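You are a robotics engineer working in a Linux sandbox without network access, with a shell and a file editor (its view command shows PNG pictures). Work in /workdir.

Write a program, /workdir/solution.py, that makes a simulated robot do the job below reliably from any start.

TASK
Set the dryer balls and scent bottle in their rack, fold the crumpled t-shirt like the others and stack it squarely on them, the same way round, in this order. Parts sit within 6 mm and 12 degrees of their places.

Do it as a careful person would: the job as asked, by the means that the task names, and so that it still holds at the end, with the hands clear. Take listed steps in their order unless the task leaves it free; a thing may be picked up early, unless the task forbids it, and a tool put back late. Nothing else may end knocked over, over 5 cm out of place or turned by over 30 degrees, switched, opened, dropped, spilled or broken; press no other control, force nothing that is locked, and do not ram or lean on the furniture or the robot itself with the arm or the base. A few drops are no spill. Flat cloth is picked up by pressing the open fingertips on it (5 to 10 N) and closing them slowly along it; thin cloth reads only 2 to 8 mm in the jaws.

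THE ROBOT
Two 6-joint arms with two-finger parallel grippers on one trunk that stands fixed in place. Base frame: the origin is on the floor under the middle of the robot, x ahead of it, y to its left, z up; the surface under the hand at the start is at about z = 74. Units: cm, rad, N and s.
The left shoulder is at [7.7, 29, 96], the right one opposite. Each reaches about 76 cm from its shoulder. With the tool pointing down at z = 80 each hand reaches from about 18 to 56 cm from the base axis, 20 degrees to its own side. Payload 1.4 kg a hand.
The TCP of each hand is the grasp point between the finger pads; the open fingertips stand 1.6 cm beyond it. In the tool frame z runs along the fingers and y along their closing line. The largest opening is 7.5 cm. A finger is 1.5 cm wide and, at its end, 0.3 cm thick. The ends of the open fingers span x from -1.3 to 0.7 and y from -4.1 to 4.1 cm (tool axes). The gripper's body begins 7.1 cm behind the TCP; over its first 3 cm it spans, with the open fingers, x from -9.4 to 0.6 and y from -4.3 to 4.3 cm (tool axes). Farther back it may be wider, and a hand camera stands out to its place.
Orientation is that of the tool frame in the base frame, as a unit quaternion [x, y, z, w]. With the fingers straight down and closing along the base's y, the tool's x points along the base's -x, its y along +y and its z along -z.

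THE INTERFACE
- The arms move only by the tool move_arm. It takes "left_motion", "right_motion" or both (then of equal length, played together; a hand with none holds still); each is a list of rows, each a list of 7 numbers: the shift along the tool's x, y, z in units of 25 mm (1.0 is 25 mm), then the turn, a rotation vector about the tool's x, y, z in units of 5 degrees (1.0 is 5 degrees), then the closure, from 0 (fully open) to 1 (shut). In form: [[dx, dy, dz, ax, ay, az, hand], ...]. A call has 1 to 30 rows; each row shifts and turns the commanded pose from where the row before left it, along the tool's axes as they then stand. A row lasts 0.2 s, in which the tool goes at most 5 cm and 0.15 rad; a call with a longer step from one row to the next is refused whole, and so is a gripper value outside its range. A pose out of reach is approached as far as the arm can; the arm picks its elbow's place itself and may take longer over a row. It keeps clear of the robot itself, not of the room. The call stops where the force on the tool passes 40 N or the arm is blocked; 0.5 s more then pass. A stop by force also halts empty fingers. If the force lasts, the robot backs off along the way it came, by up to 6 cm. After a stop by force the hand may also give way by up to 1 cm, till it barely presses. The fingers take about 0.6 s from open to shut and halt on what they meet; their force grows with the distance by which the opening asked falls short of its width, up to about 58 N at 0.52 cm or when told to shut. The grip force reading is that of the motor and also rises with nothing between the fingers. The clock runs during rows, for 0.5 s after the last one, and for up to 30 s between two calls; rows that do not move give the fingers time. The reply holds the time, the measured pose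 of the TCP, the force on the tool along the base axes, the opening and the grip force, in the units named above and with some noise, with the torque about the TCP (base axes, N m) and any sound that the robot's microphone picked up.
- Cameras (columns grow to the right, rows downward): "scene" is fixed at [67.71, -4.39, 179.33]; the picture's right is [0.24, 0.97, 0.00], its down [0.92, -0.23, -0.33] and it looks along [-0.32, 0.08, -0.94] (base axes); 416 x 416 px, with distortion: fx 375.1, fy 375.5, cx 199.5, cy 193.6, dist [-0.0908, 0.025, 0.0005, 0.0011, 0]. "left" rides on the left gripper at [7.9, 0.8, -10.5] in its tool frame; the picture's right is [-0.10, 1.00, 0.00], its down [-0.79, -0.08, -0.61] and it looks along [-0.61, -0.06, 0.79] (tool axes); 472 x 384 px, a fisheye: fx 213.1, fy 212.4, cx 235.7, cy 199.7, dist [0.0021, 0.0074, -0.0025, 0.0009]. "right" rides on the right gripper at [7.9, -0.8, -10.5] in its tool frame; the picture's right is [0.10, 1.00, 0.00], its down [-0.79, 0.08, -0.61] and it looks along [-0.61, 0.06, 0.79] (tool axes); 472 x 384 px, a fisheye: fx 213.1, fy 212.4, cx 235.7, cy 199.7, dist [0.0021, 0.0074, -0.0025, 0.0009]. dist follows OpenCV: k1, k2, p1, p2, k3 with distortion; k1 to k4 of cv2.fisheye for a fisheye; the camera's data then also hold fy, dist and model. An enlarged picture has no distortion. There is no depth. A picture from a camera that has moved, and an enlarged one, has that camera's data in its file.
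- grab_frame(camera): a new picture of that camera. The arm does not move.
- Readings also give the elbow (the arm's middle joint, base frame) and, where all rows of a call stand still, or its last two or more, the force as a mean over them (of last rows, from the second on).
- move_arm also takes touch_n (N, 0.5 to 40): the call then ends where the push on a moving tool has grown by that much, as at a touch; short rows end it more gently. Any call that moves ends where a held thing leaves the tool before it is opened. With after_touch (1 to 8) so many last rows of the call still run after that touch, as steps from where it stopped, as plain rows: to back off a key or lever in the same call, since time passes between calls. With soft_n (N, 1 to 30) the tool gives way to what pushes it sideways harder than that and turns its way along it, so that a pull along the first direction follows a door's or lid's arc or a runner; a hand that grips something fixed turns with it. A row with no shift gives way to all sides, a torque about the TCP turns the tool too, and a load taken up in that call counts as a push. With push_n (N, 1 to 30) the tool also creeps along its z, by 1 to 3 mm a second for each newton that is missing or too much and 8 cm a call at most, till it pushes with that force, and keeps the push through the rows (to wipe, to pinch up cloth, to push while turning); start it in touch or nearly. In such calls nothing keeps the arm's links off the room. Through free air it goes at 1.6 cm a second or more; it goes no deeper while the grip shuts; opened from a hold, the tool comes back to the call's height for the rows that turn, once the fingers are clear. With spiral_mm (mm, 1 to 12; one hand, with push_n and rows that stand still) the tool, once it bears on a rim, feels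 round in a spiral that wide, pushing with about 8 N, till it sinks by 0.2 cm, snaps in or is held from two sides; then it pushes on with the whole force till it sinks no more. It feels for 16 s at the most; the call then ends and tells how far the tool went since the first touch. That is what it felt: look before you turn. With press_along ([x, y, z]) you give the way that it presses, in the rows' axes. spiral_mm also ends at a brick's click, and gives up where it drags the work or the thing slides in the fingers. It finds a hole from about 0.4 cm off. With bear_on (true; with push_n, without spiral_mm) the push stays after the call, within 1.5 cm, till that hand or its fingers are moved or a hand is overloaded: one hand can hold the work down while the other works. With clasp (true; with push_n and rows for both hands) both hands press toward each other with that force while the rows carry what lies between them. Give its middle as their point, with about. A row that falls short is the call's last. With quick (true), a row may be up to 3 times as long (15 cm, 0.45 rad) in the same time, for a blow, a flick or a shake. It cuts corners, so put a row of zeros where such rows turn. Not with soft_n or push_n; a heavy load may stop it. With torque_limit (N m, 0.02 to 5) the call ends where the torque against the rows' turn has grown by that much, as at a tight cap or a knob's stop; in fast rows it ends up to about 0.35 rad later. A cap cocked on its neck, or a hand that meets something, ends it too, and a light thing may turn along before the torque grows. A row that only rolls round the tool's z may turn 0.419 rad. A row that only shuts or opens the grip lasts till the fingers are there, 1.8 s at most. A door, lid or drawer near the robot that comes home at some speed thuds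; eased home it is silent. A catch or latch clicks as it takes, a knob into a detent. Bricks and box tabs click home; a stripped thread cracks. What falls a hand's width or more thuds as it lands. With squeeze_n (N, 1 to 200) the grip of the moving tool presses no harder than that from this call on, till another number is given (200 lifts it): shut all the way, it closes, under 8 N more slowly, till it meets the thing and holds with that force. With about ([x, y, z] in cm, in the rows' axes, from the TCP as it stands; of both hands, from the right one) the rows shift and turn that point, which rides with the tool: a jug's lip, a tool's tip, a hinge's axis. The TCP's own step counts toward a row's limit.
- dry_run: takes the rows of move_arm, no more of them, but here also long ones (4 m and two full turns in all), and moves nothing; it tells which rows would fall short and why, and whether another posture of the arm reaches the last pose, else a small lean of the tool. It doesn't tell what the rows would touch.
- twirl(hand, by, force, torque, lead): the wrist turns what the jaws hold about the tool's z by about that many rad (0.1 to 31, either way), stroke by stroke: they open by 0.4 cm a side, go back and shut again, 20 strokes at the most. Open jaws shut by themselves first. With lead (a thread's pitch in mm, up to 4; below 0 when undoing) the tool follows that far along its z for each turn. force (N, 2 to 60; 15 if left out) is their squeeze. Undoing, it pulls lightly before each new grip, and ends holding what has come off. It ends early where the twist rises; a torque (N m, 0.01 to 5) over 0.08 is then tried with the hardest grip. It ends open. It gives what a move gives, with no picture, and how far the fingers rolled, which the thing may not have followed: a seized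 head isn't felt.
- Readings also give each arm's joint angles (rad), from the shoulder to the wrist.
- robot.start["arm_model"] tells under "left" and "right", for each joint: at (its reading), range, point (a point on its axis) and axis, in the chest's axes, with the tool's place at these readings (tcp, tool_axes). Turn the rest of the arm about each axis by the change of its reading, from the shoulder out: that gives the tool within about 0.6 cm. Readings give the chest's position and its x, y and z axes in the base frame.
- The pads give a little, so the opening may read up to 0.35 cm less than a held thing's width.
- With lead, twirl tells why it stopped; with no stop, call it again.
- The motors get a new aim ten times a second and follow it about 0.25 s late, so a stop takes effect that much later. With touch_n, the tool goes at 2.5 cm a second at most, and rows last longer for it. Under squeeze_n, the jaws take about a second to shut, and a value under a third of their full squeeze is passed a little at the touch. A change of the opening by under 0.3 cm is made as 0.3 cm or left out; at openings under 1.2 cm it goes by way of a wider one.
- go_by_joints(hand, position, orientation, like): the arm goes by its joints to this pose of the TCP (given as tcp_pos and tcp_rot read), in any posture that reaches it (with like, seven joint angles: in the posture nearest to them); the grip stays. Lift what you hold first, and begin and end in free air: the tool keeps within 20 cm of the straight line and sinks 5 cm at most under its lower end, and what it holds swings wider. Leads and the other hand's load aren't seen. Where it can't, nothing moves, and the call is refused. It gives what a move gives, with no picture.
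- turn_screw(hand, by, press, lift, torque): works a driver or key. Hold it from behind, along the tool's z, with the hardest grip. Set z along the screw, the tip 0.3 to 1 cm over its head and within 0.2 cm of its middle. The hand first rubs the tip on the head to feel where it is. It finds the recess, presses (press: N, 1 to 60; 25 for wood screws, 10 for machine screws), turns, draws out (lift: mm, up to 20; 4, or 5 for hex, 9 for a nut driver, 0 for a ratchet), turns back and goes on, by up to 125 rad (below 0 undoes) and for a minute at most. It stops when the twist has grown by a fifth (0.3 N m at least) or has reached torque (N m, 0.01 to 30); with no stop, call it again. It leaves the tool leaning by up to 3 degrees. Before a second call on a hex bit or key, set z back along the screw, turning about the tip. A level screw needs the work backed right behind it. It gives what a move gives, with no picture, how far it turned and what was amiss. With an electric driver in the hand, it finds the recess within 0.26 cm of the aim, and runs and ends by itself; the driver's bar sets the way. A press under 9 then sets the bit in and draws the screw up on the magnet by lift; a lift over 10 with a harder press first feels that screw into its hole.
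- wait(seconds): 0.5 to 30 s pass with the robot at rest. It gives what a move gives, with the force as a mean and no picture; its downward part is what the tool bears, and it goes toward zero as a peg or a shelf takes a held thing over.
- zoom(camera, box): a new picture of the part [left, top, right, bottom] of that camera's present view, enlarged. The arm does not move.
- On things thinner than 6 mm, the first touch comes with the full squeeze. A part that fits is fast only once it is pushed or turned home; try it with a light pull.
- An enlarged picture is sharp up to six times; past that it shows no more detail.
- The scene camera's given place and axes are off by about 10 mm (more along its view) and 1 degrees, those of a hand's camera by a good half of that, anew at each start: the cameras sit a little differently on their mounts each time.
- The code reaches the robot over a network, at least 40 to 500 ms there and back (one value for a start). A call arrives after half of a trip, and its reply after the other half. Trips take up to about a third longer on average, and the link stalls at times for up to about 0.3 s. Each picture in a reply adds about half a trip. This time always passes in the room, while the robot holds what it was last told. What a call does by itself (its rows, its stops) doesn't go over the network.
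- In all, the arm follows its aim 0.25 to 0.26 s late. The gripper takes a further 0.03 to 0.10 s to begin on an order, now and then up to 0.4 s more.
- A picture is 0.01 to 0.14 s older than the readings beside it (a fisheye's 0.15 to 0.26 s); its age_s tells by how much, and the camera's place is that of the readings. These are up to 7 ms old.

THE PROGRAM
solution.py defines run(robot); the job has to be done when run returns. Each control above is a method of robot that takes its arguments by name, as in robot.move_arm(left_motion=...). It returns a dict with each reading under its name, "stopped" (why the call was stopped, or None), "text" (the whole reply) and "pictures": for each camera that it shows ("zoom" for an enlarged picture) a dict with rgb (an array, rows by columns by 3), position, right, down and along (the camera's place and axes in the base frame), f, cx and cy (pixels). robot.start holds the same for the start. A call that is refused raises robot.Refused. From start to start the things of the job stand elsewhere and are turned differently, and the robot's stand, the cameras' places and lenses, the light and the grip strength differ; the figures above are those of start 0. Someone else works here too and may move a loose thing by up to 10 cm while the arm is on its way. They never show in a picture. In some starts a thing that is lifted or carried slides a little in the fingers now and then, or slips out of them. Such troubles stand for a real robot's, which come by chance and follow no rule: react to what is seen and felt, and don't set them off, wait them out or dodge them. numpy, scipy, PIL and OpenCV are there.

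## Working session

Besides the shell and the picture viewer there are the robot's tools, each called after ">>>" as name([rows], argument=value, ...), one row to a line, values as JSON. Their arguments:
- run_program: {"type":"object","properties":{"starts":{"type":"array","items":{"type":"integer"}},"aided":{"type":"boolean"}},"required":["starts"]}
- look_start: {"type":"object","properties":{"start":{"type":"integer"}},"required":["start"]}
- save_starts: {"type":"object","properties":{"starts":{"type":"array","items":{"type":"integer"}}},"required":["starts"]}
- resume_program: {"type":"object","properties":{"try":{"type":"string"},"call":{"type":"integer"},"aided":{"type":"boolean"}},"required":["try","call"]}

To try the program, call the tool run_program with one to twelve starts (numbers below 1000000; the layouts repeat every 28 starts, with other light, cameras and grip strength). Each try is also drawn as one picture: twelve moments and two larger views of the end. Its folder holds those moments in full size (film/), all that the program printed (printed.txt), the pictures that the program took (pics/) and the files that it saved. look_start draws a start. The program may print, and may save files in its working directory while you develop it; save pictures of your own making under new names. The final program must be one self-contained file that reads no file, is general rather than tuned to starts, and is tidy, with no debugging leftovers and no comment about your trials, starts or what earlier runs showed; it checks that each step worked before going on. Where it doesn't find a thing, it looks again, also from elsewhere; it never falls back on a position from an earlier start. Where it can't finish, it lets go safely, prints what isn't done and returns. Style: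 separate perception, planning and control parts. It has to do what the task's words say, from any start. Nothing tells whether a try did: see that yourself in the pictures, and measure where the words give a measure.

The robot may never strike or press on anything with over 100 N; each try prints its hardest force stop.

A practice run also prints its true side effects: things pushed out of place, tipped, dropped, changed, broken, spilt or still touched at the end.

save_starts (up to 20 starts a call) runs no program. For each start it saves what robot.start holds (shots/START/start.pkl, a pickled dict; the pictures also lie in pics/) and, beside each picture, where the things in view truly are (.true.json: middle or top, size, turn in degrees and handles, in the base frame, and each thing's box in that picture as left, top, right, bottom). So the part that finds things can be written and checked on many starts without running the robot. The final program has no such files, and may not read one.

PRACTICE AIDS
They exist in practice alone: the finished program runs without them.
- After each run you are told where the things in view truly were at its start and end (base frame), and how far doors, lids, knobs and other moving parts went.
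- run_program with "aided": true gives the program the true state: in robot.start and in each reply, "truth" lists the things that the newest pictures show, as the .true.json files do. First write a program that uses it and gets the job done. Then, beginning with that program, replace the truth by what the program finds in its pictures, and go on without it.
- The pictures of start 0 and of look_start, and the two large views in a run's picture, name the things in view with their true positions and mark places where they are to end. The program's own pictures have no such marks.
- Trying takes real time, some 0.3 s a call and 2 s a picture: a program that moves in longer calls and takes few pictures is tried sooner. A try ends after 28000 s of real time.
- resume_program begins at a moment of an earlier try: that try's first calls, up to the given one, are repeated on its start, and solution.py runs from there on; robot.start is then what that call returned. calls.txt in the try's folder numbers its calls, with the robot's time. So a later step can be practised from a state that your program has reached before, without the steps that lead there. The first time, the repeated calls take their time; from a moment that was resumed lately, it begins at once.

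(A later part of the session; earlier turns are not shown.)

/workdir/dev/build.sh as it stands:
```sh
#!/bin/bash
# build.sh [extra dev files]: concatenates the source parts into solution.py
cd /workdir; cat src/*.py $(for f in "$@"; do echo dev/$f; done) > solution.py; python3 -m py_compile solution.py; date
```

```bash
cd /workdir; sed -n 276,545p src/h_fold.py
```

```text
    def fetch(self, shirt):
        """Drags a shirt that two hands cannot take toward the middle of the free table."""
        way = self.site.middle - shirt.centre + self.chance.normal(0.0, 3.0, 2)
        spots = [spot for spots in outer_spots(shirt, self.chance) for spot in sorted(spots, key=lambda spot: -spot @ way)]
        if not any(self.tug(shirt, spot, way * (1.0 + 6.0 / length(way))) for spot in spots):
            raise Trouble("the hands cannot reach the shirt")

    def tug(self, shirt, corner, way):
        """Draws a corner along the table. Gives whether an arm can do so."""
        log('  tug', way)  #D
        return self.lead(shirt, corner, [Waypoint(at(corner + share * way, TABLE_Z + 2.0), 0.0, None) for share in (0.1, 0.5, 1.0)])

    def reverse(self, shirt):
        """Brings the shirt's right end over to the left, where both hands reach it. Gives whether an arm can do so."""
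        log('  reversal')  #D
        end = self.site.for_lay[LAY_AWAY][0].world((-19.0, 17.0))
        return any(self.lead(shirt, corner, reversal_waypoints(corner, end)) for corner in sorted(shirt.corners(), key=last)[:3])

    def lead(self, shirt, corner, waypoints):
        """Leads a corner through the waypoints with either hand. Gives whether an arm can do so."""
        slack = 50 + 20 * min(self.mishaps, 2)
        pinches = self.hands.plan_alone({hand: self.edge_options(hand, shirt, corner, 0.9, slack) for hand in SIDE}, waypoints)
        if pinches:
            self.hands.pinch(shirt, pinches, 3.0)
            self.hands.carry({hand: waypoints for hand in pinches})
            self.hands.release(unit(angle_of(waypoints[-1].point - waypoints[-2].point)), 3.0)
        return bool(pinches)

    def plan_lay(self, options, goals, lay, width=None):
        """The pinches and the goal of the first lay that the arms can make."""
        if all(options.values()):
            start, apart = bar_frame({hand: options[hand][0].spot for hand in SIDE})
            for goal in goals * int(abs(wrap(start.heading)) < 115):
                stations = hoist_stations(start, goal, lay) + lay_stations(goal, lay)
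                widths = [apart] * len(HOIST) + [max(apart, width or apart)] * len(lay)
                waypoints = {hand: [bar_waypoints([station], wide, start.heading)[hand][0] for station, wide in zip(stations, widths)]
                             for hand in SIDE}
                pinches = self.hands.plan(options, waypoints)[1]
                if pinches:
                    return pinches, goal
        return None, None

    def shake_out(self, shirt, hold):
        """Lifts the shirt by a hold, draws the hands apart and lays it down away from the robot. Gives whether the arms can do so."""
        if not 12.0 < length(hold.spots[0] - hold.spots[1]) < 42.0:
            return False
        hands, widest = self.hands, SHAKE_WIDTH if hold.lay == LAY_AWAY else 2 * BODY_HALF + 1.0
        options = {hand: self.edge_options(hand, shirt, spot, 0.9, 50) for hand, spot in zip(SIDE, hold.spots)}
        pinches, goal = self.plan_lay(options, self.site.for_lay[hold.lay][:3], hold.lay, widest)
        if pinches is None:
            return False
        log('  hold', hold.name, 'long' if hold.lay != LAY_AWAY else 'short')  #D
        hands.pinch(shirt, pinches, 3.0)
        start, width = bar_frame({hand: pinch.spot for hand, pinch in pinches.items()})
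        hoist = hoist_stations(start, goal, hold.lay)
        hands.carry(bar_waypoints(hoist, width, start.heading), 4.0)
        while width < widest:
            before, step = self.span(), min(7.0, widest - width)
            hands.carry(bar_waypoints(hoist[-1:], width + step, start.heading))
            if self.span() - before < step - 2.2:
                width = self.span() - 1.0
                log('   taut at', width)  #D
                break
            width += step
        hands.carry(bar_waypoints(lay_stations(goal, hold.lay), width, start.heading), 4.0)
        hands.release(opening=3.0)
        return True

    def span(self):
        return length(self.arms.pose("left").pos - self.arms.pose("right").pos)

    def lay_by_shoulders(self, shirt, collar):
        """Lays the shirt down by its shoulders, which leaves it face down. Gives whether the arms can do so."""
        for reach in SHOULDER_REACHES:
            log('  shoulder lay', reach)  #D
            spots = shoulder_spots(shirt, collar, reach)
            options = {hand: self.edge_options(hand, shirt, spot, 0.5, 30) for hand, spot in zip(SIDE, spots)}
            if length(spots[0] - spots[1]) > 20.0 and self.lay_toward(shirt, options, shoulder_lay(reach)):
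                return True
        return False

    def lay_toward(self, shirt, options, lay):
        """Lifts the shirt and lays it down toward the robot, so that it trails flat behind the hands."""
        hands = self.hands
        pinches, goal = self.plan_lay(options, self.site.for_folding, lay)
        if pinches is None:
            return False
        hands.pinch(shirt, pinches)
        start, width = bar_frame({hand: pinch.spot for hand, pinch in pinches.items()})
        hands.carry(bar_waypoints(hoist_stations(start, goal, lay), width + 0.5, start.heading), 4.0)
        hands.carry(bar_waypoints(lay_stations(goal, lay), width + 0.5, start.heading))
        hands.release(-3.0 * unit(goal.heading), 3.0)
        return True

    # Folding

    def look(self):
        shirt = self.place.look_at_shirt()
        self.frame = follow_neck(shirt, self.frame)
        log('strip', self.frame.origin, *np.array([shirt.sides(self.frame, a) for a in (5, 11, 17, 23, 29, 35, 41)]).T, ts())  #D
        ahead = self.frame.local(shirt.rim)[:, 0]
        if abs(ahead.min()) > 3.5 or abs(ahead.max() - SHIRT_LENGTH - 1.5) > 4.0:
            raise Spoiled("it does not lie stretched out")
        return shirt

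    def fold_flap(self, shirt, grip, flat, width, stations, lift, drop):
        """Turns the cloth at the place grip over, so that the shirt gets this width at the stations along its axis.

        The hand goes toward the mirror image of flat, which is where that place would lie on a smooth shirt.
        It stops short, and goes on by what the scene camera shows of the crease. Gives whether a hand can do so."""
        frame, hands, side = self.frame, self.hands, np.sign(grip[1])
        other = np.mean([abs(shirt.sides(frame, ahead)[int(side < 0)]) for ahead in stations])
        crease = side * (width / 2 + np.clip(width / 2 + 0.7 - other, -0.7, 0.7) * (other < width / 2 + 3.0))
        held = np.array([flat[0], 2 * crease - flat[1] + 1.2 * side])
        waypoints = flap_waypoints(frame.world(grip), frame.world(held), lift, drop)
        height = waypoints[-1].point[2]
        options = {hand: self.options(hand, frame.world(grip), frame.heading + 90 * side, 30) for hand in SIDE}
        pinches = hands.plan_alone(options, waypoints + [Waypoint(at(frame.world(held - (0.0, 3.0 * side)), height), 0.0, None)])
        if pinches is None:
            return False
        hands.pinch(shirt, pinches)
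        for _ in range(4):
            hands.carry({hand: waypoints for hand in pinches}, 2.0, settle=True)
            view = self.eyes.zoom(frame.world((np.mean(stations), crease)), 16.0)
            points = find_crease(view, frame, stations, side)
            log('   crease %.1f' % crease, 'held', held, points[:, 0].astype(int), points[:, 1])  #D
            pull = crease_pull(points, held, crease) if len(points) else np.array([0.0, 2 * crease - flat[1] - held[1]])
            if abs(pull[0]) < 1.2 and pull[1] * side > -0.6:
                break
            held = np.clip(held + pull, (flat[0] - 3.5, -7.0), (flat[0] + 2.5, 7.0))
            waypoints = [Waypoint(at(frame.world(held), height), 0.0, None)]
        hands.release(-1.0 * side * frame.axes[1])
        return True

    def fold_hem_corner(self, side):
        shirt = self.look()
        for ahead in shirt.end(self.frame, side * 12.0) - np.array([6.0, 7.5, 9.5, 11.5]):
            grip = (ahead, shirt.sides(self.frame, ahead)[int(side > 0)] - side)
            if self.fold_flap(shirt, grip, grip, HEM_WIDTH, ahead + np.arange(-3.0, 3.1, 1.5), 4.5, 1.2):
                return
        raise Trouble("the hands cannot reach the hem")

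    def fold_sleeve(self, side):
        shirt = self.look()
        rim = self.frame.local(shirt.rim)
        grip = rim[side * rim[:, 1] > (side * rim[:, 1]).max() - 1.0].mean(axis=0) - (0.0, 0.6 * side)
        if not self.fold_flap(shirt, grip, stretched_sleeve(grip), SHOULDER_WIDTH, np.arange(6.0, 21.0, 2.0), 7.0, 1.5):
            raise Trouble("the hands cannot reach the sleeve")

    def tidy_strip(self):
        """Folds in what still sticks out at the sides. Gives the strip."""
        for last_look in (False, False, False, True):
            shirt = self.look()
            self.frame = body_frame(shirt, self.frame)
            rim = self.frame.local(shirt.rim)
            log('   width %.1f %.1f' % (rim[:, 1].min(), rim[:, 1].max()))  #D
            if np.ptp(rim[:, 1]) < WIDEST_STRIP + self.leeway:
                return shirt
            side = np.sign(rim[np.abs(rim[:, 1]).argmax(), 1])
            tip = rim[side * rim[:, 1] > (side * rim[:, 1]).max() - 0.5]
            tip = tip[len(tip) // 2] - (0.0, 0.6 * side)
            stations = np.clip(tip[0], 8.0, SHIRT_LENGTH - 4.0) + np.arange(-3.0, 3.1, 1.5)
            if last_look or not self.fold_flap(shirt, tip, tip, SHOULDER_WIDTH, stations, 4.5, 1.5):
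                raise Spoiled("it is too wide")

    def fold_sides(self):
        mark('sides', self)  #D
        for step, side in itertools.product((self.fold_hem_corner, self.fold_sleeve), (1, -1)):
            self.attempt("Folding a side in", step, side)

    def fold_in_half(self):
        """Lifts the neck, which draws the hem nearer, and lays it just beyond the hem."""
        mark('half', self)  #D
        hands, shirt, frame = self.hands, self.tidy_strip(), self.frame
        strip = np.mean([shirt.end(frame, across) for across in (-6.0, 0.0, 6.0)])
        for wider in (0.0, 0.6, 1.2):
            grips = neck_grips(shirt, frame, wider)
            options = {hand: self.options(hand, frame.world(grips[hand]), frame.heading + 180 - 10 * side, 20) for hand, side in SIDE.items()}
            waypoints = neck_waypoints(frame, grips, NECK_LIFT + half_fold_stations(strip - 12.0))
            _, pinches, paths = hands.plan(options, waypoints)
            log('   half', frame.origin, '%.1f strip %.1f' % (frame.heading, strip), np.array(list(grips.values())).ravel())  #D
            if pinches:
                hands.rehearse(shirt, paths, {hand: at(waypoints[hand][-1].point, TABLE_Z) for hand in SIDE})
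                break
        hands.pinch(shirt, pinches, 3.9)
        hands.carry(neck_waypoints(frame, grips, NECK_LIFT))
        middle = frame.world((22.0, 0.0))
        lying = find_shirt(self.eyes.zoom(middle, 24.0), middle, 26.0, self.place.pile)
        if lying is None:
            raise Trouble("the hem is not seen")
        hem = np.mean([lying.end(frame, across) for across in (-6.0, 0.0, 6.0)])
        aside = np.mean([lying.sides(frame, hem - back) for back in (3.0, 5.0, 7.0)])
        log('   hem %.1f aside %.1f' % (hem, aside), ts())  #D
        frame = Frame(frame.world((0.0, np.clip(aside, -2.0, 2.0))), frame.heading)
        beyond = np.clip(2 * FOLDED_LENGTH - strip - 3.2, -0.2, 2.3)
        hands.carry(neck_waypoints(frame, grips, half_fold_stations(hem + beyond)), settle=True)
        hands.release(2.0 * unit(frame.heading), 2.3)
        self.frame = Frame(frame.world((hem - 9.0, 0.0)), frame.heading)

    # Stacking

    def stack(self):
        mark('stack', self)  #D
        place, hands = self.place, self.hands
        shirt = place.look_at_shirt()
        package, size = find_package(shirt, self.frame.heading)
        faults = [fault for fault, excess in package_faults(shirt, package, size).items() if excess > self.leeway]
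        log('package', package.origin, '%.1f' % package.heading, 'size', size, 'fill %.2f' % (shirt.area / size.prod()), ts())  #D
        if faults:
            raise Spoiled(", ".join(faults))
        if not place.look_at_pile(17.0):
            place.find_pile()
        bare = place.overlook_pile()
        rim = package.local(shirt.rim)
        grip = rim[(rim @ (1.0, 1.0)).argmin()] + (1.5, 1.5)
        log('   grip', grip)  #D
        waypoints = {"right": square_drag(package, grip, place.pile)}
        options = self.options("right", package.world(grip), package.heading + angle_of(grip), 10)
        hands.pinch(shirt, hands.plan({"right": options}, waypoints)[1], 4.5)
        deeper = np.clip(BITE_DEPTH * (self.arms.opening("right") - USUAL_BITE), -1.0, 1.5)  # a thick bite lies deep in the corner
        hands.offsets["right"].append((at(place.pile.origin, TABLE_Z), at(deeper * place.pile.axes[1], 0.0)))
        hands.carry(waypoints, settle=True)
        self.arms.shift({"right": -1.0 * UP})
        hands.release(opening=3.7)
        mark('stacked', self)  #D
        return bare, size, package.local(shirt.print_centre)

    def square_up(self, bare, size, duck):
        """Draws the shirt on the pile into its place if it lies beside it; failing that, takes it off again. Gives what is left undone.

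        bare is a view of the pile without it; size and the place of the print are those that it had on the table."""
        pile = self.place.pile
        for last_look in (False, False, True):
            shift, fault = stack_fault(bare, self.place.overlook_pile(), pile, size, duck)
            log('over', shift, '%.1f' % fault, te())  #D
            last_look = last_look or not 0.6 < length(shift) < 6.0
            if fault < self.leeway + 0.3 * last_look:
                return []
            if last_look:
                break
            way = -shift / length(shift)
            grip = shift + way / np.abs(way / (size / 2 - 1.8)).max()
            with contextlib.suppress(Spoiled):
                self.attempt("Squaring the shirt", self.draw_on_pile, grip, [at(pile.world(grip - shift), PILE_Z + 2.5)])
        corner = np.clip(shift, -4.0, 4.0) + (size / 2 - 2.2) * (-1, 1)
        aside, middle = pile.world(corner + (0.0, 14.0)), self.site.middle + (0.0, 10.0)
        try:
            self.attempt("Taking the shirt off the pile", self.draw_on_pile, corner,
                         [at(aside, PILE_Z + 7.0), at(middle, PILE_Z), at(middle, CLOTH_Z + 2.0)])
        except Spoiled:
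            return ["the shirt does not lie square on the pile"]
        raise Spoiled("it did not lie square on the pile")

    def draw_on_pile(self, grip, points):
        """Pinches the shirt on the pile at a place of the pile's frame, and draws it through the points."""
        pile, hands = self.place.pile, self.hands
        spot = at(pile.world(grip * (1.0 - 0.1 * self.mishaps)), PILE_Z + 1.0)
        options = pinch_options("right", spot, pile.heading + angle_of(grip), 50, np.zeros((0, 4)), 0.0)
        waypoints = {"right": [Waypoint(point, 0.0, None) for point in [spot + 1.5 * UP] + points]}
        hands.pinch(None, hands.plan({"right": options}, waypoints)[1], 4.0)
        hands.carry(waypoints, settle=True)
        hands.release(opening=3.5)
```

```bash
cd /workdir; bash dev/build.sh spy.py; timeout 500 python dev/mock.py 2>&1 | tail -5; python dev/judge.py 063/33 063/57 063/32 063/45 063/47 063/42 063/34 063/39 063/41 063/53
```

```text
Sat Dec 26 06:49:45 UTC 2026
147   0.0    shut [0.2]
148   0.0    carried {'right': (array([0., 0., 0.]), 0.2)}
Folding the shirt anew: it did not lie square on the pile.
150   0.0 PRINT Folding the shirt anew: it did not lie square on the pile.
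['the shirt is not folded and stacked'] 10.309040069580078
```

View /workdir/view/a.png

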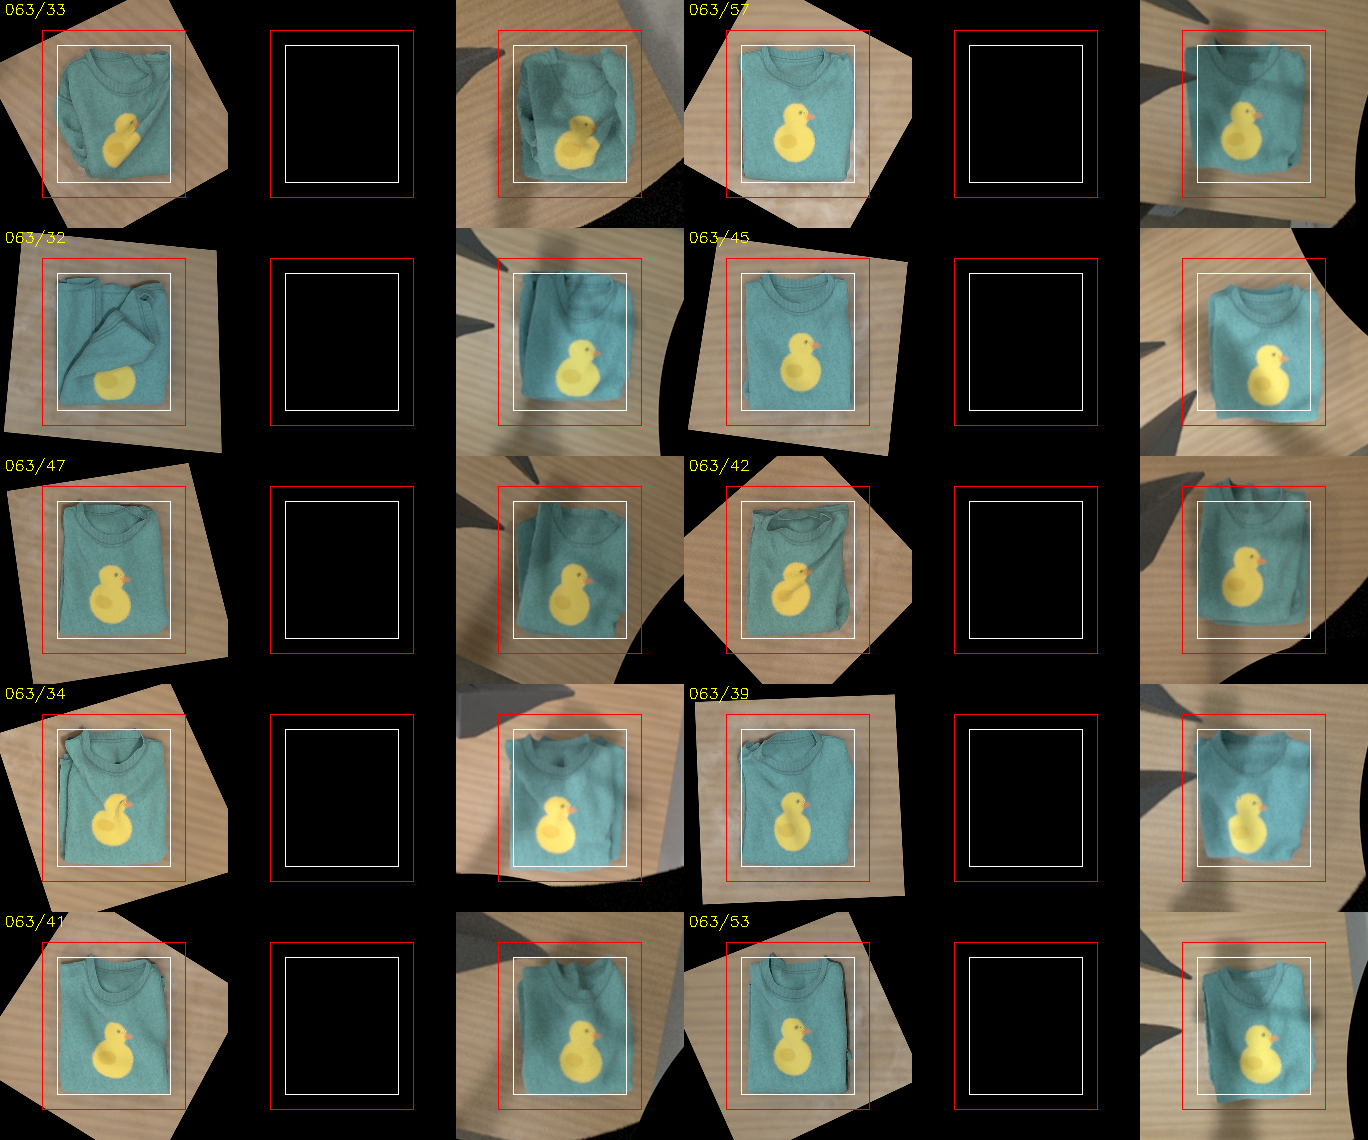

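```bash
cd /workdir/dev; python t60.py 63 2>&1 | tail -20; python t61.py 63 2>&1 | tail -20; cat judge.py
```

```text
/workdir/dev/t60.py:19: RuntimeWarning: Mean of empty slice.
  r=np.array(rows); print('mean',r.mean(0).round(2)); print('sd',r.std(0).round(2))
numpy/_core/_methods.py:144: RuntimeWarning: invalid value encountered in scalar divide
  ret = ret.dtype.type(ret / rcount)
numpy/_core/_methods.py:222: RuntimeWarning: Degrees of freedom <= 0 for slice
  ret = _var(a, axis=axis, dtype=dtype, out=out, ddof=ddof,
numpy/_core/_methods.py:180: RuntimeWarning: invalid value encountered in divide
  arrmean = um.true_divide(arrmean, div, out=arrmean,
numpy/_core/_methods.py:214: RuntimeWarning: invalid value encountered in scalar divide
  ret = ret.dtype.type(ret / rcount)
mean nan
sd nan
/workdir/dev/t61.py:20: RuntimeWarning: Mean of empty slice.
  print(len(r),dict(zip(names,r.mean(0).round(2)))); print(dict(zip(names,r.std(0).round(2))))
numpy/_core/_methods.py:144: RuntimeWarning: invalid value encountered in scalar divide
  ret = ret.dtype.type(ret / rcount)
Traceback (most recent call last):
  File "/workdir/dev/t61.py", line 20, in <module>
    print(len(r),dict(zip(names,r.mean(0).round(2)))); print(dict(zip(names,r.std(0).round(2))))
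                      ~~~^^^^^^^^^^^^^^^^^^^^^^^^^^
TypeError: 'numpy.float64' object is not iterable
import sys
from lib import *
# judge.py run/start ... : the package on the table, then the pile before and after, seen from above in the pile's true frame
def topview(v, F, z, half=19, s=6):
    g=(half-(np.arange(2*half*s)+.5)/s); P=F.world(np.stack(np.meshgrid(g,g,indexing='ij'),-1)); uv=v.pixels(at(P,z)).astype(np.float32)
    im=cv2.remap(v.rgb,uv[...,0],uv[...,1],cv2.INTER_CUBIC); im=(255*(im/255.)**.7).astype(np.uint8)
    for grow,c in ((0,(255,255,255)),(2.5,(255,0,0))):
        a,b=np.array(PILE_SIZE)/2+grow; cv2.rectangle(im,(int((half-b)*s),int((half-a)*s)),(int((half+b)*s),int((half+a)*s)),c,1)
    return im
ims=[]
for r in sys.argv[1:]:
    V=views(r); L=open('/workdir/runs/'+r.replace('/','_start')+'/log.txt').read().splitlines()
    piles=[t for k in V for t in V[k][3] if 'folded' in t['name'] and 'lies_open' not in t and t['centre'][2]>76]
    if not piles or not [l for l in L if ' package ' in l]: continue
    F=Frame(piles[-1]['centre'],piles[-1]['yaw']+90); pk=[l for l in L if ' package ' in l][-1]; n=int(pk.split()[0])
    x,y,h=map(float,re.findall(r'-?\d+\.?\d*',pk.split('package')[1])[:3]); ks=sorted(V)
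    row=[topview(getview(r,n),Frame((x,y),h),75.0)]
    hand=[k for k in ks if V[k][1]['fisheye']]; zs=[k for k in ks if not V[k][1]['fisheye']]
    row+=[topview(getview(r,zs[-1]),F,79.3),topview(getview(r,hand[-1]),F,79.3)]
    cv2.putText(row[0],r,(4,14),0,.5,(255,255,0)); ims+=row
cam.save('a',cam.grid(ims,6))
```

```bash
cd /workdir/dev; for s in 32 33 42; do grep -nE 'package|anew|over |half|hem |stacked|STOP' /workdir/runs/063_start$s/log.txt | cut -c1-260; echo; done; head -20 t60.py; python t60.py 063 | tail -20; python t61.py 063 | tail
```

```text
127:313 532.0    flat? hem [36.5 35.8 35.5 34.9 34.4] sides [-0.7  2.9 -1.6  4.6 -3.9 -6.4 -1.8  4.4] area 1133 [0.7 3.4 1.8 1.9 0.7]
140:330 572.4    flat? hem [42.5 43.  43.1 43.6 43.9] sides [ 0.8  0.3  0.6  0.3  0.4  0.7 -0.3  0.7] area 1414 [0.5 0.4 0.3 0.1 0.3]
185:414 710.6    half [27.2  0. ] -0.5 strip 42.9 [ 1.3  6.3  2.2 -7.2]
198:434 743.7    hem 30.2 aside -1.1 TRUE c [38.  -3.  79.1] open 0.36 neck [24.6 -6.1 89.7] top 93.0 wall 1311
201:441 758.6 package [47.9 -2.7] 7.0 size [21.4 19.1] fill 0.92 TRUE c [47.5 -3.5 75.8] open 0.25 neck [55.6 -7.5 77.4] top 80.5 wall 1345
212:460 800.5 over [ 0.7 -1. ] -0.8 ON PILE centre [-0.3 -0.6] neck [10.4 -1.9] corners [-9.3 -8.   9.  -9.1 10.8  7.9 -8.9  8.5] hem [10.9  2.2  4.3 -7.7]

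71:304 447.6    flat? hem [41.7 43.7 44.6 47.2 41.9] sides [-1.7 -1.2 -2.3 -2.9 -3.1 -4.7 -3.8 -5.5] area 1241 [ 1.8  1.4 -0.5  1.7  0.4]
84:341 500.0    flat? hem [42.7 42.4 41.9 41.3 40.5] sides [2.1 0.9 1.8 1.5 1.3 1.8 1.1 1.8] area 1418 [ 0.7  1.1  0.8 -0.3  0.2]
101:379 550.8    flat? hem [43.3 43.3 43.4 43.5 43.3] sides [ 0.5 -0.1  0.1  0.4 -0.1  0.4  0.1 -0.4] area 1362 [0.1 0.1 0.2 0.1 0.4]
120:417 603.2    flat? hem [42.6 42.7 42.7 42.4 42.8] sides [ 0.3 -0.5  0.   0.3 -0.1  0.4  0.1  0.1] area 1293 [0.1 0.4 0.1 0.2 1.1]
166:494 698.1    half [ 28.4 -37.7] 29.8 strip 41.5 [ 2.   6.1  1.9 -7.2]
179:516 728.1    hem 29.8 aside -0.8 TRUE c [ 37.8 -32.3  80.3] open 0.32 neck [ 26.8 -36.   92.7] top 94.2 wall 1135
182:523 741.1 package [ 47.9 -28. ] 34.8 size [21.8 19.8] fill 0.86 TRUE c [ 47.3 -27.1  75.9] open 0.24 neck [ 55.9 -20.1  75.1] top 80.3 wall 1168
193:544 777.6 over [ 0.5 -0.8] -0.9 ON PILE centre [-0.7 -1. ] neck [10.2 -1. ] corners [ 8.2 -8.5  9.5  6.4 -9.2  4.7 -9.9 -8.3] hem [ 7.3 -1.   6.2 -3.7]

58:198 278.2    flat? hem [45.7 44.9 44.3 43.8 43. ] sides [-2.  -1.9 -2.8 -3.4 -3.6 -4.4 -4.6 -4.8] area 1212 [ 0.9  0.8 -0.7  1.5  0.4]
73:218 318.9    flat? hem [41.7 42.4 43.6 43.8 43.7] sides [ 0.6  0.6  0.7  0.7  0.6  0.6 -0.1  0.2] area 1385 [0.7 0.7 0.3 0.  0.4]
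115:287 421.1    half [34.  -1.3] -0.7 strip 42.1 [ 2.3  7.1  0.8 -6.2]
131:316 459.9    hem 29.0 aside 2.0 TRUE c [43.4  1.5 79.5] open 0.34 neck [33.2 -0.3 93.2] top 93.6 wall 759
134:323 472.0 package [56.2 -0.5] -15.2 size [22.2 22.5] fill 0.82 TRUE c [54.5  2.3 75.7] open 0.27 neck [65.5 -0.3 74.2] top 79.8 wall 794
135:323 472.0 PRINT Folding the shirt anew: size, not square.
308:537 803.6    flat? hem [42.  42.2 43.1 43.5 43.6] sides [0.6 0.6 0.8 0.8 0.9 0.9 1.  0.9] area 1375 [ 0.5  0.5  0.4 -0.2  0.5]
350:606 903.4    half [33.1 -3. ] 6.2 strip 44.0 [ 2.3  6.6  2.4 -7.2]
363:625 931.5    hem 30.4 aside -0.9 TRUE c [42.5 -2.  80.3] open 0.33 neck [30.3 -3.6 91.3] top 93.6 wall 1805
366:631 942.9 package [55.  -2.2] 5.2 size [22.  17.4] fill 0.89 TRUE c [54.5 -1.2 75.8] open 0.23 neck [63.1 -1.1 77.7] top 80.5 wall 1838
377:650 981.6 over [1.2 0.4] -0.2 ON PILE centre [1.  0.7] neck [12.4 -0. ] corners [11.1 -8.  12.   7.8 -8.8  9.5 -8.3 -5.4] hem [8.4 3.  4.9 0.9]

import sys,re,glob,numpy as np
rows=[]
for run in sys.argv[1:]:
  for d in sorted(glob.glob(f'/workdir/runs/{run}_start*')):
    L=open(d+'/log.txt').read().splitlines()
    for i,l in enumerate(L):
        if ' package [' not in l: continue
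        nxt=[j for j in range(i+1,len(L)) if ' over [' in L[j] or ' shirt [' in L[j] or ' package [' in L[j]]
        if not nxt or ' over [' not in L[nxt[0]]: continue
        o=L[nxt[0]]; seg='\n'.join(L[i:nxt[0]+1])
        f=lambda pat,s=seg: np.array(re.findall(r'-?\d+\.?\d*',re.findall(pat,s)[-1]),float)
        try:
            size=f(r'size \[(.*?)\]'); ph=f(r'package \[.*?\] (\S+)')[0]; po=f(r'package \[(.*?)\]'); pile=f(r' pile \[(.*?\] \S+)'); ts=f(r'TRUE-seen \[(.*?\] \S+)')
            c=f(r'ON PILE centre \[(.*?)\]'); n=f(r'neck \[(.*?)\]',o); co=f(r'corners \[(.*?)\]'); ov=f(r'overhangs \[(.*?)\]'); dr=f(r'direction (\d+)')[0]; sh=f(r'shut \[(.*?)\]'); car=f(r"carried .*?array\(\[(.*?)\]")
        except Exception as e: print(d,'?',e); continue
        ang=np.degrees(np.arctan2(n[1]-c[1],n[0]-c[0]))
        rows.append([*c,*n,ang,*ov,dr,(ph-pile[2]+180)%360-180])
        print(d[14:].replace('_start','/').ljust(7),'size',size,'dh %4.0f dir %d'%(rows[-1][-1],dr),'ts',ts,'c',c,'n',n,'ang %3.0f'%ang,'ov',ov,'sh',sh,'err',car)
r=np.array(rows); print('mean',r.mean(0).round(2)); print('sd',r.std(0).round(2))
063/32  size [21.4 19.1] dh   -9 dir 23 ts [ 0.3  0.1 -0.4] c [-0.3 -0.6] n [10.4 -1.9] ang  -7 ov [-0.6  1.3  0.6 -0.3] sh [0.55] err [ 0.1  0.1 -0.3]
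063/33  size [21.8 19.8] dh   63 dir 28 ts [ 0.5 -0.3  1.4] c [-0.7 -1. ] n [10.2 -1. ] ang   0 ov [-0.4  1.2  0.4 -0.1] sh [0.7] err [0.2 0.1 0.1]
063/34  size [22.7 18.1] dh    7 dir 22 ts [ 0.4 -0.7  1.9] c [-1.9  1.9] n [9.5 2.6] ang   4 ov [ 1.  -0.6 -0.6  2. ] sh [0.77] err [ 0.3 -0.1  0.4]
063/39  size [23.  19.4] dh   -2 dir 18 ts [-0.   0.1  2.7] c [-1.4  0.5] n [9.5 0.9] ang   2 ov [ 0.7  0.5 -0.7  0.8] sh [0.56] err [ 0.  -0.1 -0.2]
063/41  size [22.8 18.3] dh  -13 dir 28 ts [ 0.1 -0.9 -3.5] c [-1. -1.] n [10.6 -2.3] ang  -6 ov [ 0.1  1.1  0.9 -0.4] sh [0.61] err [0.2 0.1 0.7]
063/42  size [22.  17.4] dh    8 dir 17 ts [-0.1  0.6 -0.7] c [1.  0.7] n [12.4 -0. ] ang  -4 ov [ 0.  -0.2  1.8  0.4] sh [0.95] err [0.2 0.1 0.1]
063/45  size [23.2 18.4] dh   23 dir 20 ts [ 0.8 -0.6  0.2] c [-2.8 -1.6] n [ 8.3 -1.4] ang   1 ov [ 1.9  1.5 -0.7 -0.5] sh [0.6] err [ 0.   0.  -0.1]
063/47  size [22.2 18.4] dh  -14 dir 33 ts [ 0.4 -0.6 -0.2] c [-0.8 -1.3] n [10.8 -2.9] ang  -8 ov [ 0.2  1.5  1.3 -0.5] sh [0.53] err [0.2 0.4 0.2]
063/53  size [23.2 17.2] dh   -5 dir 19 ts [ 0.8 -0.4 -2.9] c [-2.2 -0.7] n [ 9.1 -0.1] ang   3 ov [ 1.3  0.4 -0.4 -0.6] sh [0.62] err [ 0.2  0.2 -0.2]
063/57  size [22.6 19.4] dh   -9 dir 19 ts [-0.   0.2  1.6] c [-0.6  1.3] n [10.5  1.6] ang   2 ov [ 0.4 -0.   0.2  2. ] sh [0.71] err [ 0.4 -0.   0. ]
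mean [-1.07 -0.18 10.13 -0.45 -1.35  0.46  0.67  0.28  0.28 22.7   4.87]
sd [ 1.02  1.13  1.06  1.68  4.17  0.74  0.72  0.84  0.96  5.02 22.35]
cy ['shut', 'mx', 'my', 'tsx', 'tsy', 'tsa', 'dir'] [-0.18  3.56 -2.54 -0.77 -1.03 -2.15  0.53 -0.15] res 0.22
ny ['shut'] [-0.45  6.97] res 1.46
ny ['shut', 'my'] [-0.45  8.52  3.08] res 1.22
ny ['shut', 'my', 'tsy'] [-0.45  8.43  3.07  0.05] res 1.22
ny ['shut', 'mx', 'my', 'tsx', 'tsy', 'tsa', 'dir'] [-0.45  3.16 -3.78 -3.35 -0.84 -4.02  1.07 -0.31] res 0.41
ang ['shut'] [-1.35  7.85] res 4.06
ang ['shut', 'my'] [-1.35  8.38  1.06] res 4.06
ang ['shut', 'my', 'tsy'] [-1.35  7.3   1.04  0.63] res 4.05
ang ['shut', 'mx', 'my', 'tsx', 'tsy', 'tsa', 'dir'] [ -1.35  -1.61  -5.63 -12.65   0.88  -9.36   2.68  -0.77] res 1.48
63.0 10 [-1.07 -0.18 -0.45 -1.35  0.66]
numpy/lib/_function_base_impl.py:3065: RuntimeWarning: invalid value encountered in divide
  c /= stddev[:, None]
numpy/lib/_function_base_impl.py:3066: RuntimeWarning: invalid value encountered in divide
  c /= stddev[None, :]
```

```bash
cd /workdir; cat src/b_see_cloth.py
```

```text
def mirrored(half):
    """A symmetric line, from its half on the side of +y, which begins in the middle."""
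    half = np.array(half, float)
    return np.vstack([half[:0:-1] * (1, -1), half])


def spaced(corners, step):
    """Points at even steps along the line through the corners, and the normals to their right."""
    run = np.append(0.0, np.cumsum(length(np.diff(corners, axis=0))))
    places = np.linspace(0.0, run[-1], int(run[-1] / step) + 1)
    points = np.column_stack([np.interp(places, run, values) for values in corners.T])
    ahead = np.gradient(points, axis=0)
    return points, ahead[:, ::-1] * (1, -1) / length(ahead)[:, None]


# The flat shirt's frame has its origin between the tips of the collar and heads toward the hem.
SHIRT_LENGTH, BODY_HALF = 42.5, 15.3
SHOULDER_LINE = mirrored([(1.3, 0.0), (0.9, 3.2), (0.0, 5.2), (1.1, 6.3), (2.3, 8.9), (4.6, 14.0)])
NOTCH, NOTCH_SCALES = mirrored([(1.3, 0.0), (0.9, 3.2), (0.0, 5.2), (1.1, 6.3)]), ((1.0, 1.0), (1.45, 0.95), (1.2, 0.88))
NECK_LINE = mirrored([(1.3, 0.0), (0.9, 3.2), (0.0, 5.2), (1.1, 6.3), (1.9, 8.0)])
SHIRT_OUTLINE = mirrored([(0.0, 0.0), (0.0, 5.2), (4.6, 14.0), (13.0, 23.0), (19.0, 20.0), (19.0, 16.0), (42.5, 15.3), (42.5, 0.0)])
SHIRT_COVER = np.vstack([spaced(SHIRT_OUTLINE, 4.0)[0], list(itertools.product((12, 22, 32), (-8, 0, 8)))])

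# A folded shirt's frame has its origin in the middle and heads toward the collar.
FOLDED_OUTLINE = mirrored([(10.2, 0.0), (10.5, 3.0), (11.3, 5.0), (10.1, 6.1), (9.0, 9.0), (0.0, 9.2), (-10.0, 8.6),
                           (-10.7, 5.0), (-11.0, 0.0)])
DUCK = np.array([-4.1, 0.0])
DUCK_OUTLINE = np.array([(-5.1, 0.0) + 3.35 * unit(a) for a in range(50, 311, 20)] +
                        [(-0.9, -0.2) + 2.1 * unit(a) for a in range(-45, 101, 29)])
CLOTH_Z = TABLE_Z + 0.4


def cleaned(likeness):
    return ndimage.binary_opening(cv2.GaussianBlur(np.float32(likeness), (0, 0), 0.8) > 0.5, np.ones((3, 3)))


def cloth_mask(plan):
    return cleaned(np.maximum(plan.teal(), plan.yellow()))


def depth_map(plan, mask):
    """How deep each cell lies within the mask, or outside it; an unseen cell takes after the nearest seen one."""
    mask = mask[tuple(ndimage.distance_transform_edt(~plan.seen, return_distances=False, return_indices=True))]
    depth = np.where(mask, ndimage.distance_transform_edt(mask) - 0.5, 0.5 - ndimage.distance_transform_edt(~mask))
    return cv2.GaussianBlur(np.float32(depth * plan.step), (0, 0), 0.8)


class Silhouette:
    """A piece of cloth as seen from above."""

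    def __init__(self, plan, mask):
        self.plan, self.mask, self.depths = plan, mask, depth_map(plan, mask)
        self.centre, self.area = plan.xy[mask].mean(axis=0), mask.sum() * plan.step ** 2
        contour = max(cv2.findContours(np.uint8(mask), cv2.RETR_EXTERNAL, cv2.CHAIN_APPROX_NONE)[0], key=len)
        self.rim = plan.place(contour[::2, 0, ::-1])
        self.rim += self.depth(self.rim)[:, None] * self.outward(self.rim)
        self.whole = (plan.read(ndimage.binary_erosion(plan.seen, iterations=3), self.rim) < 0.5).sum() < 6
        printed = plan.yellow() * mask
        self.face_up = printed.sum() * plan.step ** 2 > 4.0
        self.print_centre = np.tensordot(printed, plan.xy) / max(printed.sum(), 1.0)

    def depth(self, xy):
        return self.plan.read(self.depths, xy)

    def outward(self, xy, reach=1.2):
        ring = np.array([unit(a) for a in range(0, 360, 30)])
        way = -self.depth(np.asarray(xy)[..., None, :] + reach * ring) @ ring
        return way / np.maximum(length(way), 1e-6)[..., None]

    def nearest(self, xy):
        return self.rim[length(self.rim - xy).argmin()]

    def corners(self):
        """The places where the rim juts out."""
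        juts = (0.5 - self.plan.ring_mean(self.mask, 0.0, 3.0)[0]) * (self.mask & (self.depths < self.plan.step))
        return np.array(self.plan.peaks(juts, min(0.09, 0.9 * juts.max()), 4.0))

    def extremes(self, directions):
        """The places where the rim reaches farthest in these directions."""
        return np.array([self.rim[(self.rim @ unit(direction)).argmax()] for direction in directions])

    def sides(self, frame, ahead):
        """Where the rim lies to the right and to the left of a frame's axis, so far along it."""
        local = frame.local(self.rim)
        miss = np.abs(local[:, 0] - ahead)
        across = local[miss < max(0.7, miss.min() + 0.1), 1]
        return np.array([across.min(), across.max()])

    def end(self, frame, across):
        """How far the cloth reaches along a frame's axis, so far to the left of it."""
        return self.sides(Frame(frame.origin, frame.heading + 90), across)[0] * -1


def find_shirt(view, centre, half, pile):
    """The silhouette of the largest piece of cloth beside the pile, or None."""
    plan = Plan(view, centre, half, CLOTH_Z, 0.25)
    rays = at(plan.xy, CLOTH_Z) - view.position
    from_pile = np.min([pile.distance(view.position + rays * (z - view.position[2]) / rays[..., 2:], PILE_SIZE)
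                        for z in (TABLE_Z, PILE_Z)], axis=0)
    for gap in (-99.0, 0.5, 1.5, 3.0):
        labels, count = ndimage.label(cloth_mask(plan) & plan.seen & (from_pile > gap))
        areas = np.bincount(labels[from_pile > 3.0], minlength=count + 1)[1:] * plan.step ** 2
        if count == 0 or areas.max() < 80.0:
            return None
        mask = ndimage.binary_fill_holes(labels == 1 + areas.argmax())
        if (mask & (from_pile < max(gap, -3.0) + 0.5)).sum() * plan.step ** 2 < 6.0:
            break
    return Silhouette(plan, mask)


def snap_frame(shirt, frame, points):
    """The frame near a guess that brings a model's points onto the rim, and by how much they miss it."""
    def misses(change):
        return shirt.depth(Frame(frame.origin + change[:2], frame.heading + change[2]).world(points))

    fit = least_squares(misses, np.zeros(3), loss="soft_l1", f_scale=0.3, x_scale=(1, 1, 4), diff_step=None)
    return Frame(frame.origin + fit.x[:2], frame.heading + fit.x[2]), np.abs(fit.fun)


def collar_doubt(shirt, frame):
    """How little the cloth at a notch of the rim looks like a collar: a dark rib with a seam, between two sloping shoulders."""
    across, ahead = np.arange(-4.5, 4.6, 0.3), np.arange(-1.5, 3.5, 0.05)
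    edge = ahead[(shirt.depth(frame.world(np.dstack(np.meshgrid(ahead, across)))) > 0).argmax(axis=1)]
    points = np.dstack(np.broadcast_arrays(edge[:, None] + np.arange(0.0, 7.0, 0.1), across[:, None]))
    light = ndimage.uniform_filter1d(shirt.plan.read(shirt.plan.light, frame.world(points)), 5, axis=0)
    seam = (ndimage.grey_closing(light, size=(1, 11)) - light)[:, 10:23].max(axis=1)
    rib = np.median(light[:, 25:], axis=1) - light[:, 5:18].mean(axis=1)
    shoulders = shirt.depth(frame.world([(1.2, -8.5), (1.2, 8.5), (5.0, -8.5), (5.0, 8.5)])) * (1, 1, -1, -1)
    lacks = (0.07, 0.03 if shirt.face_up else 0.06) - np.percentile([seam, rib], 35, axis=1)
    return np.clip(lacks, 0.0, 0.1) @ (1.3, 0.8) + 0.06 * np.clip(shoulders, 0.0, 2.0).sum()


def find_collar(shirt):
    """The shirt's frame as its collar tells it, and the doubt about it."""
    line, nape = spaced(NOTCH, 0.4)[0], NOTCH[len(NOTCH) // 2]
    chest = np.moveaxis(np.mgrid[6:13:3, -6:7:3], 0, -1).reshape(-1, 2)
    guesses, fits = [], []
    for heading in range(0, 360, 5):
        turned = Frame((0, 0), heading)
        costs = np.minimum(np.abs(shirt.depth(shirt.rim[:, None] + turned.world(line - nape))), 1.5).mean(axis=1)
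        costs += (shirt.depth(shirt.rim[:, None] + turned.world(chest - nape)) < 0).mean(axis=1)
        guesses += [(costs[k], Frame(shirt.rim[k] - turned.world(nape), heading)) for k in np.argsort(costs)[:12]]
    for _, guess in sorted(guesses, key=first):
        if len(fits) < 8 and all(length(guess.origin - frame.origin) > 4.0 for frame, _ in fits):
            frame, misses = min((snap_frame(shirt, guess, line * scale) for scale in NOTCH_SCALES), key=lambda fit: fit[1].mean())
            fits.append((frame, misses.mean() + collar_doubt(shirt, frame)))
    return min(fits, key=last)


def find_body(shirt):
    """The frame of a shirt that lies roughly open, told by its whole outline, and the mean misfit. Its ends may be tucked in."""
    fits = []
    for heading, tucked in itertools.product(range(0, 360, 15), (0.0, 4.0)):
        end = SHIRT_LENGTH - tucked
        line = np.vstack([spaced(SHOULDER_LINE, 1.0)[0], spaced(mirrored([(end, 0.0), (end, BODY_HALF), (21.0, BODY_HALF)]), 1.5)[0]])
        frame, misses = snap_frame(shirt, Frame(shirt.centre - end / 2 * unit(heading), heading), line)
        sleeves = shirt.depth(frame.world([(12.0, -BODY_HALF - 2.0), (12.0, BODY_HALF + 2.0)]))
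        fits.append((frame, np.minimum(misses, 3.0).mean() + 0.02 * tucked - 0.1 * np.clip(sleeves, -2.0, 0.0).sum()))
    return min(fits, key=last)


def find_neck(shirt):
    """The shirt's frame as the collar tells it and as the body does, each None where it is doubtful."""
    (collar, doubt), (body, misfit) = find_collar(shirt), find_body(shirt)
    log('shirt', shirt.centre, 'area %.0f collar' % shirt.area, collar.origin, '%.0f %.2f body' % (collar.heading, doubt), body.origin, '%.0f %.2f' % (body.heading, misfit), shirt.face_up, ts())  #D
    agree = misfit < 1.35 and length(collar.origin - body.origin) < 3.0 and abs(wrap(collar.heading - body.heading)) < 15.0
    return collar if doubt < (0.35 if agree else 0.2) and shirt.area > 600.0 else None, body if misfit < 1.35 else None


def body_frame(shirt, collar):
    """The shirt's frame, its axis set through the middle of the body."""
    stations = np.arange(25.0, 38.0, 3.0)
    middles = [shirt.sides(collar, ahead).mean() for ahead in stations]
    slope, start = np.polyfit(np.append(stations, [0.0] * 3), np.append(middles, [0.0] * 3), 1)
    return Frame(collar.world((0.0, start)), collar.heading + math.degrees(math.atan(slope)))


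def lies_flat(shirt, frame, leeway):
    """Whether the body and the sleeves lie spread out. What is folded in later may be curled a little."""
    hem = np.array([shirt.end(frame, across) for across in (-9.0, -4.5, 0.0, 4.5, 9.0)])
    sides = np.abs([shirt.sides(frame, ahead) for ahead in (25.0, 30.0, 35.0, hem.min() - 4.0)]) - BODY_HALF
    across = frame.local(shirt.rim)[:, 1]
    faults = (np.ptp(hem) / 3.0, np.abs(hem - SHIRT_LENGTH - 1.0).max() / 2.7, sides.max() / 2.6, -sides.min() / 3.3,
              (22.0 - min(across.max(), -across.min())) / 5.5)
    log('   flat? hem', hem, 'sides', sides.ravel(), 'area %.0f' % shirt.area, np.array(faults))  #D
    return max(faults) < leeway


def follow_neck(shirt, frame):
    """The frame of a shirt whose neck may have shifted a little, while its hem has stayed."""
    neck, misses = snap_frame(shirt, frame, spaced(NECK_LINE, 0.6)[0])
    if misses.mean() > 0.45 or length(neck.origin - frame.origin) > 4.0:
        return frame
    return Frame(neck.origin, angle_of(frame.world((SHIRT_LENGTH - 3.0, 0.0)) - neck.origin))


def find_crease(view, frame, stations, side):
    """The points (in the frame) where the cloth ends on one side, at those stations along the axis that are in view."""
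    plan = Plan(view, frame.world((np.mean(stations), 11.0 * side)), np.ptp(stations) / 2 + 9.0, CLOTH_Z, 0.2)
    depths, clear, points = depth_map(plan, cloth_mask(plan)), ndimage.binary_erosion(plan.seen, iterations=3), []
    for ahead in stations:
        line = np.array([(ahead, side * across) for across in np.arange(16.0, 5.0, -0.05)])
        edge = (plan.read(depths, frame.world(line)) > 0).argmax()
        if edge > 0 and plan.read(clear, frame.world(line[edge])) > 0.5:
            points.append(line[edge])
    return np.reshape(points, (-1, 2))


def find_package(shirt, heading):
    """The frame and the size of the least rectangle round a folded shirt that heads roughly this way."""
    frames = [Frame(shirt.centre, heading + turn) for turn in np.arange(-20.0, 20.1, 0.5)]
    frame = min(frames, key=lambda frame: np.ptp(np.percentile(frame.local(shirt.rim), (3, 97), axis=0), axis=0).prod())
    ends = np.percentile(frame.local(shirt.rim), (1, 99), axis=0)
    return Frame(frame.world(ends.mean(axis=0)), frame.heading), np.ptp(ends, axis=0)


def jut(shirt, frame, size):
    """By how much a part of a folded shirt sticks out beyond the bulk of its side, at the most."""
    juts = []
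    for quarter in range(4):
        turned = Frame(frame.origin, frame.heading + 90 * quarter)
        side = [shirt.end(turned, across) for across in np.linspace(-0.4, 0.4, 17) * size[1 - quarter % 2]]
        juts.append(turned.local(shirt.rim)[:, 0].max() - np.percentile(side, 60))
    return max(juts)


def package_faults(shirt, frame, size):
    """By how much (about cm) a folded shirt is beyond each of the limits of a neat one."""
    duck = frame.local(shirt.print_centre) if shirt.face_up else np.full(2, 9.0)
    log('   jut %.1f' % jut(shirt, frame, size), 'duck', duck)  #D
    return {"size": np.abs(size - PILE_SIZE).max() - 2.1, "not square": 20.0 * (0.855 - shirt.area / size.prod()),
            "something sticks out": jut(shirt, frame, size) - 1.5, "collar not in the middle": abs(duck[1]) - 2.6,
            "print": abs(duck[0] - DUCK[0]) - 3.0}


def outline_from_above(view, frame, z):
    """How far the cloth at the height z reaches back and right, and ahead and left, in a frame; and where its print lies."""
    plan = Plan(view, frame.origin, 24.0, z, 0.25)
    labels, count = ndimage.label(ndimage.binary_closing(cloth_mask(plan), iterations=2) & plan.seen)
    if count == 0:
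        raise Trouble("the pile is not seen")
    cloth = Silhouette(plan, ndimage.binary_fill_holes(labels == 1 + np.bincount(labels.ravel())[1:].argmax()))
    return np.percentile(frame.local(cloth.rim), (2, 98), axis=0), frame.local(cloth.print_centre) if cloth.face_up else None


def register(view, points, normals, pivot, spread, bulk=0.0):
    """Fits a rim of teal cloth to the picture, by a shift and a turn (rad) about the pivot of the given spread.

    Cloth that stands up by bulk may hide the rim on its far side. Gives where the pivot truly is, the turn
    as a matrix, and the share of the visible rim that fits."""
    level = points[:, 2].mean()
    plan = Plan(view, points[:, :2].mean(axis=0), np.ptp(points[:, :2], axis=0) / 2 + 9.0, level, 0.2)
    depths, clear = depth_map(plan, cleaned(plan.teal())), ndimage.binary_erosion(plan.seen, iterations=2)
    rays = points - view.position
    slopes = (rays[:, :2] * normals).sum(axis=1) / -rays[:, 2]
    doubt = 0.2 + 0.35 * np.abs(slopes) + bulk * np.maximum(slopes, 0.0) + 0.012 * length(points - pivot)

    def traces(change):
        rays = pivot + change[:3] + (points - pivot) @ turn_about(change[3:]).T - view.position
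        return (view.position + rays * (level - view.position[2]) / np.minimum(rays[:, 2:], -0.5))[:, :2]

    def misses(change, seen):
        return np.append(plan.read(depths, traces(change * spread)) * seen / doubt, 1.5 * change)

    def cost(change):
        places = traces(change * spread)
        miss = np.minimum(np.abs(plan.read(depths, places)) / (doubt + 0.4), 2.0)
        return np.where(plan.read(clear, places) > 0.5, miss, 0.8).mean() + 0.02 * change @ change

    change = min((np.array([x, y, 0, 0, 0, 0]) for x, y in itertools.product(np.linspace(-2.4, 2.4, 13), repeat=2)), key=cost)
    for softness in (2.0, 1.0, 1.0):
        seen = plan.read(clear, traces(change * spread)) > 0.5
        fit = least_squares(misses, change, args=(seen,), loss="cauchy", f_scale=softness, diff_step=None)
        change = fit.x
    share = (np.abs(fit.fun[:-6]) < 1.5)[seen].sum() / max(seen.sum(), 15)
    return pivot + (change * spread)[:3], turn_about((change * spread)[3:]), share


def find_duck(view, centre, half, z):
    """The frame of the folded shirt whose top lies at the height z, told by its print and its outline, and the match."""
    plan = Plan(view, centre, np.add(half, 14.0), z, 0.4)
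    teal, yellow = (np.where(plan.seen, values, 0.5) for values in (plan.teal(), plan.yellow()))
    rim, outward = spaced(FOLDED_OUTLINE, 2.0)
    terms = ((teal, rim - 2.0 * outward, 1.0), (teal, rim + 3.5 * outward, -1.0), (yellow, [(-6.5, 0), (-4, 0), (-0.8, 0)], 0.5))
    ducks = plan.peaks(plan.ring_mean(yellow, 0.0, 2.0)[0] * plan.ring_mean(teal, 5.0, 6.0)[0] * plan.seen, 0.35, 8.0)[:4]
    frames = [Frame(duck - Frame((0, 0), heading).world(DUCK + (back, 0)), heading)
              for duck in ducks for heading in range(0, 360, 4) for back in (-1.0, 0.5)]
    fits = [(frame, sum(weight * plan.read(values, frame.world(spots)).mean() for values, spots, weight in terms) / 1.5)
            for frame in frames]
    return max(fits, key=last, default=(None, 0.0))


def fit_pile(view, pile, spot, spread):
    """Where the view shows a spot on the pile's top, the turn that levels the view, and the match."""
    rim, outward = spaced(FOLDED_OUTLINE, 1.0)
    rim, outward = pile.world(rim), outward @ pile.axes
    faces_camera = ((view.position[:2] - rim) * outward).sum(axis=1) > 0
    duck = pile.world(DUCK_OUTLINE)
    points = np.vstack([at(rim, np.where(faces_camera, TABLE_Z + 0.6, PILE_Z - 0.6)), at(duck, PILE_Z)])
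    inward = pile.world(DUCK) - duck
    return register(view, points, np.vstack([outward, 0.1 * inward]), at(pile.world(spot), PILE_Z), spread)


def stack_fault(bare, stacked, pile, size, duck):
    """How far the shirt lies beside the pile's middle, and by how much it is beyond the limits of a square stack.

    bare and stacked are views from one place, before and after; the shirt has this size and its print at the place duck."""
    frame = find_duck(bare, pile.origin, 6.0, PILE_Z)[0] or pile
    middle, turn, _ = fit_pile(bare, Frame(frame.origin, pile.heading), (0.0, 0.0), (1.5, 1.5, 0.7, 0.05, 0.05, 0.07))
    frame = Frame(middle, pile.heading + angle_of(turn[:, 0]))
    edges, _ = outline_from_above(bare, frame, middle[2] - 0.5)
    overhangs = (outline_from_above(stacked, frame, middle[2] + 1.3)[0] - edges) * [[-1.0], [1.0]]
    seen = outline_from_above(stacked, frame, middle[2] + 3.5)[1]
    log('   overhangs', overhangs.ravel(), 'edges', edges.ravel(), 'duck', None if seen is None else seen - duck)  #D
    recesses = overhangs.max(axis=0) + PILE_SIZE - size
    faults = overhangs.max() - 2.1, recesses.max() - 2.9, 9.0 if seen is None else np.abs(seen - duck).max() - 3.5
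    return 0.65 * (overhangs[1] - overhangs[0]), max(faults)
```

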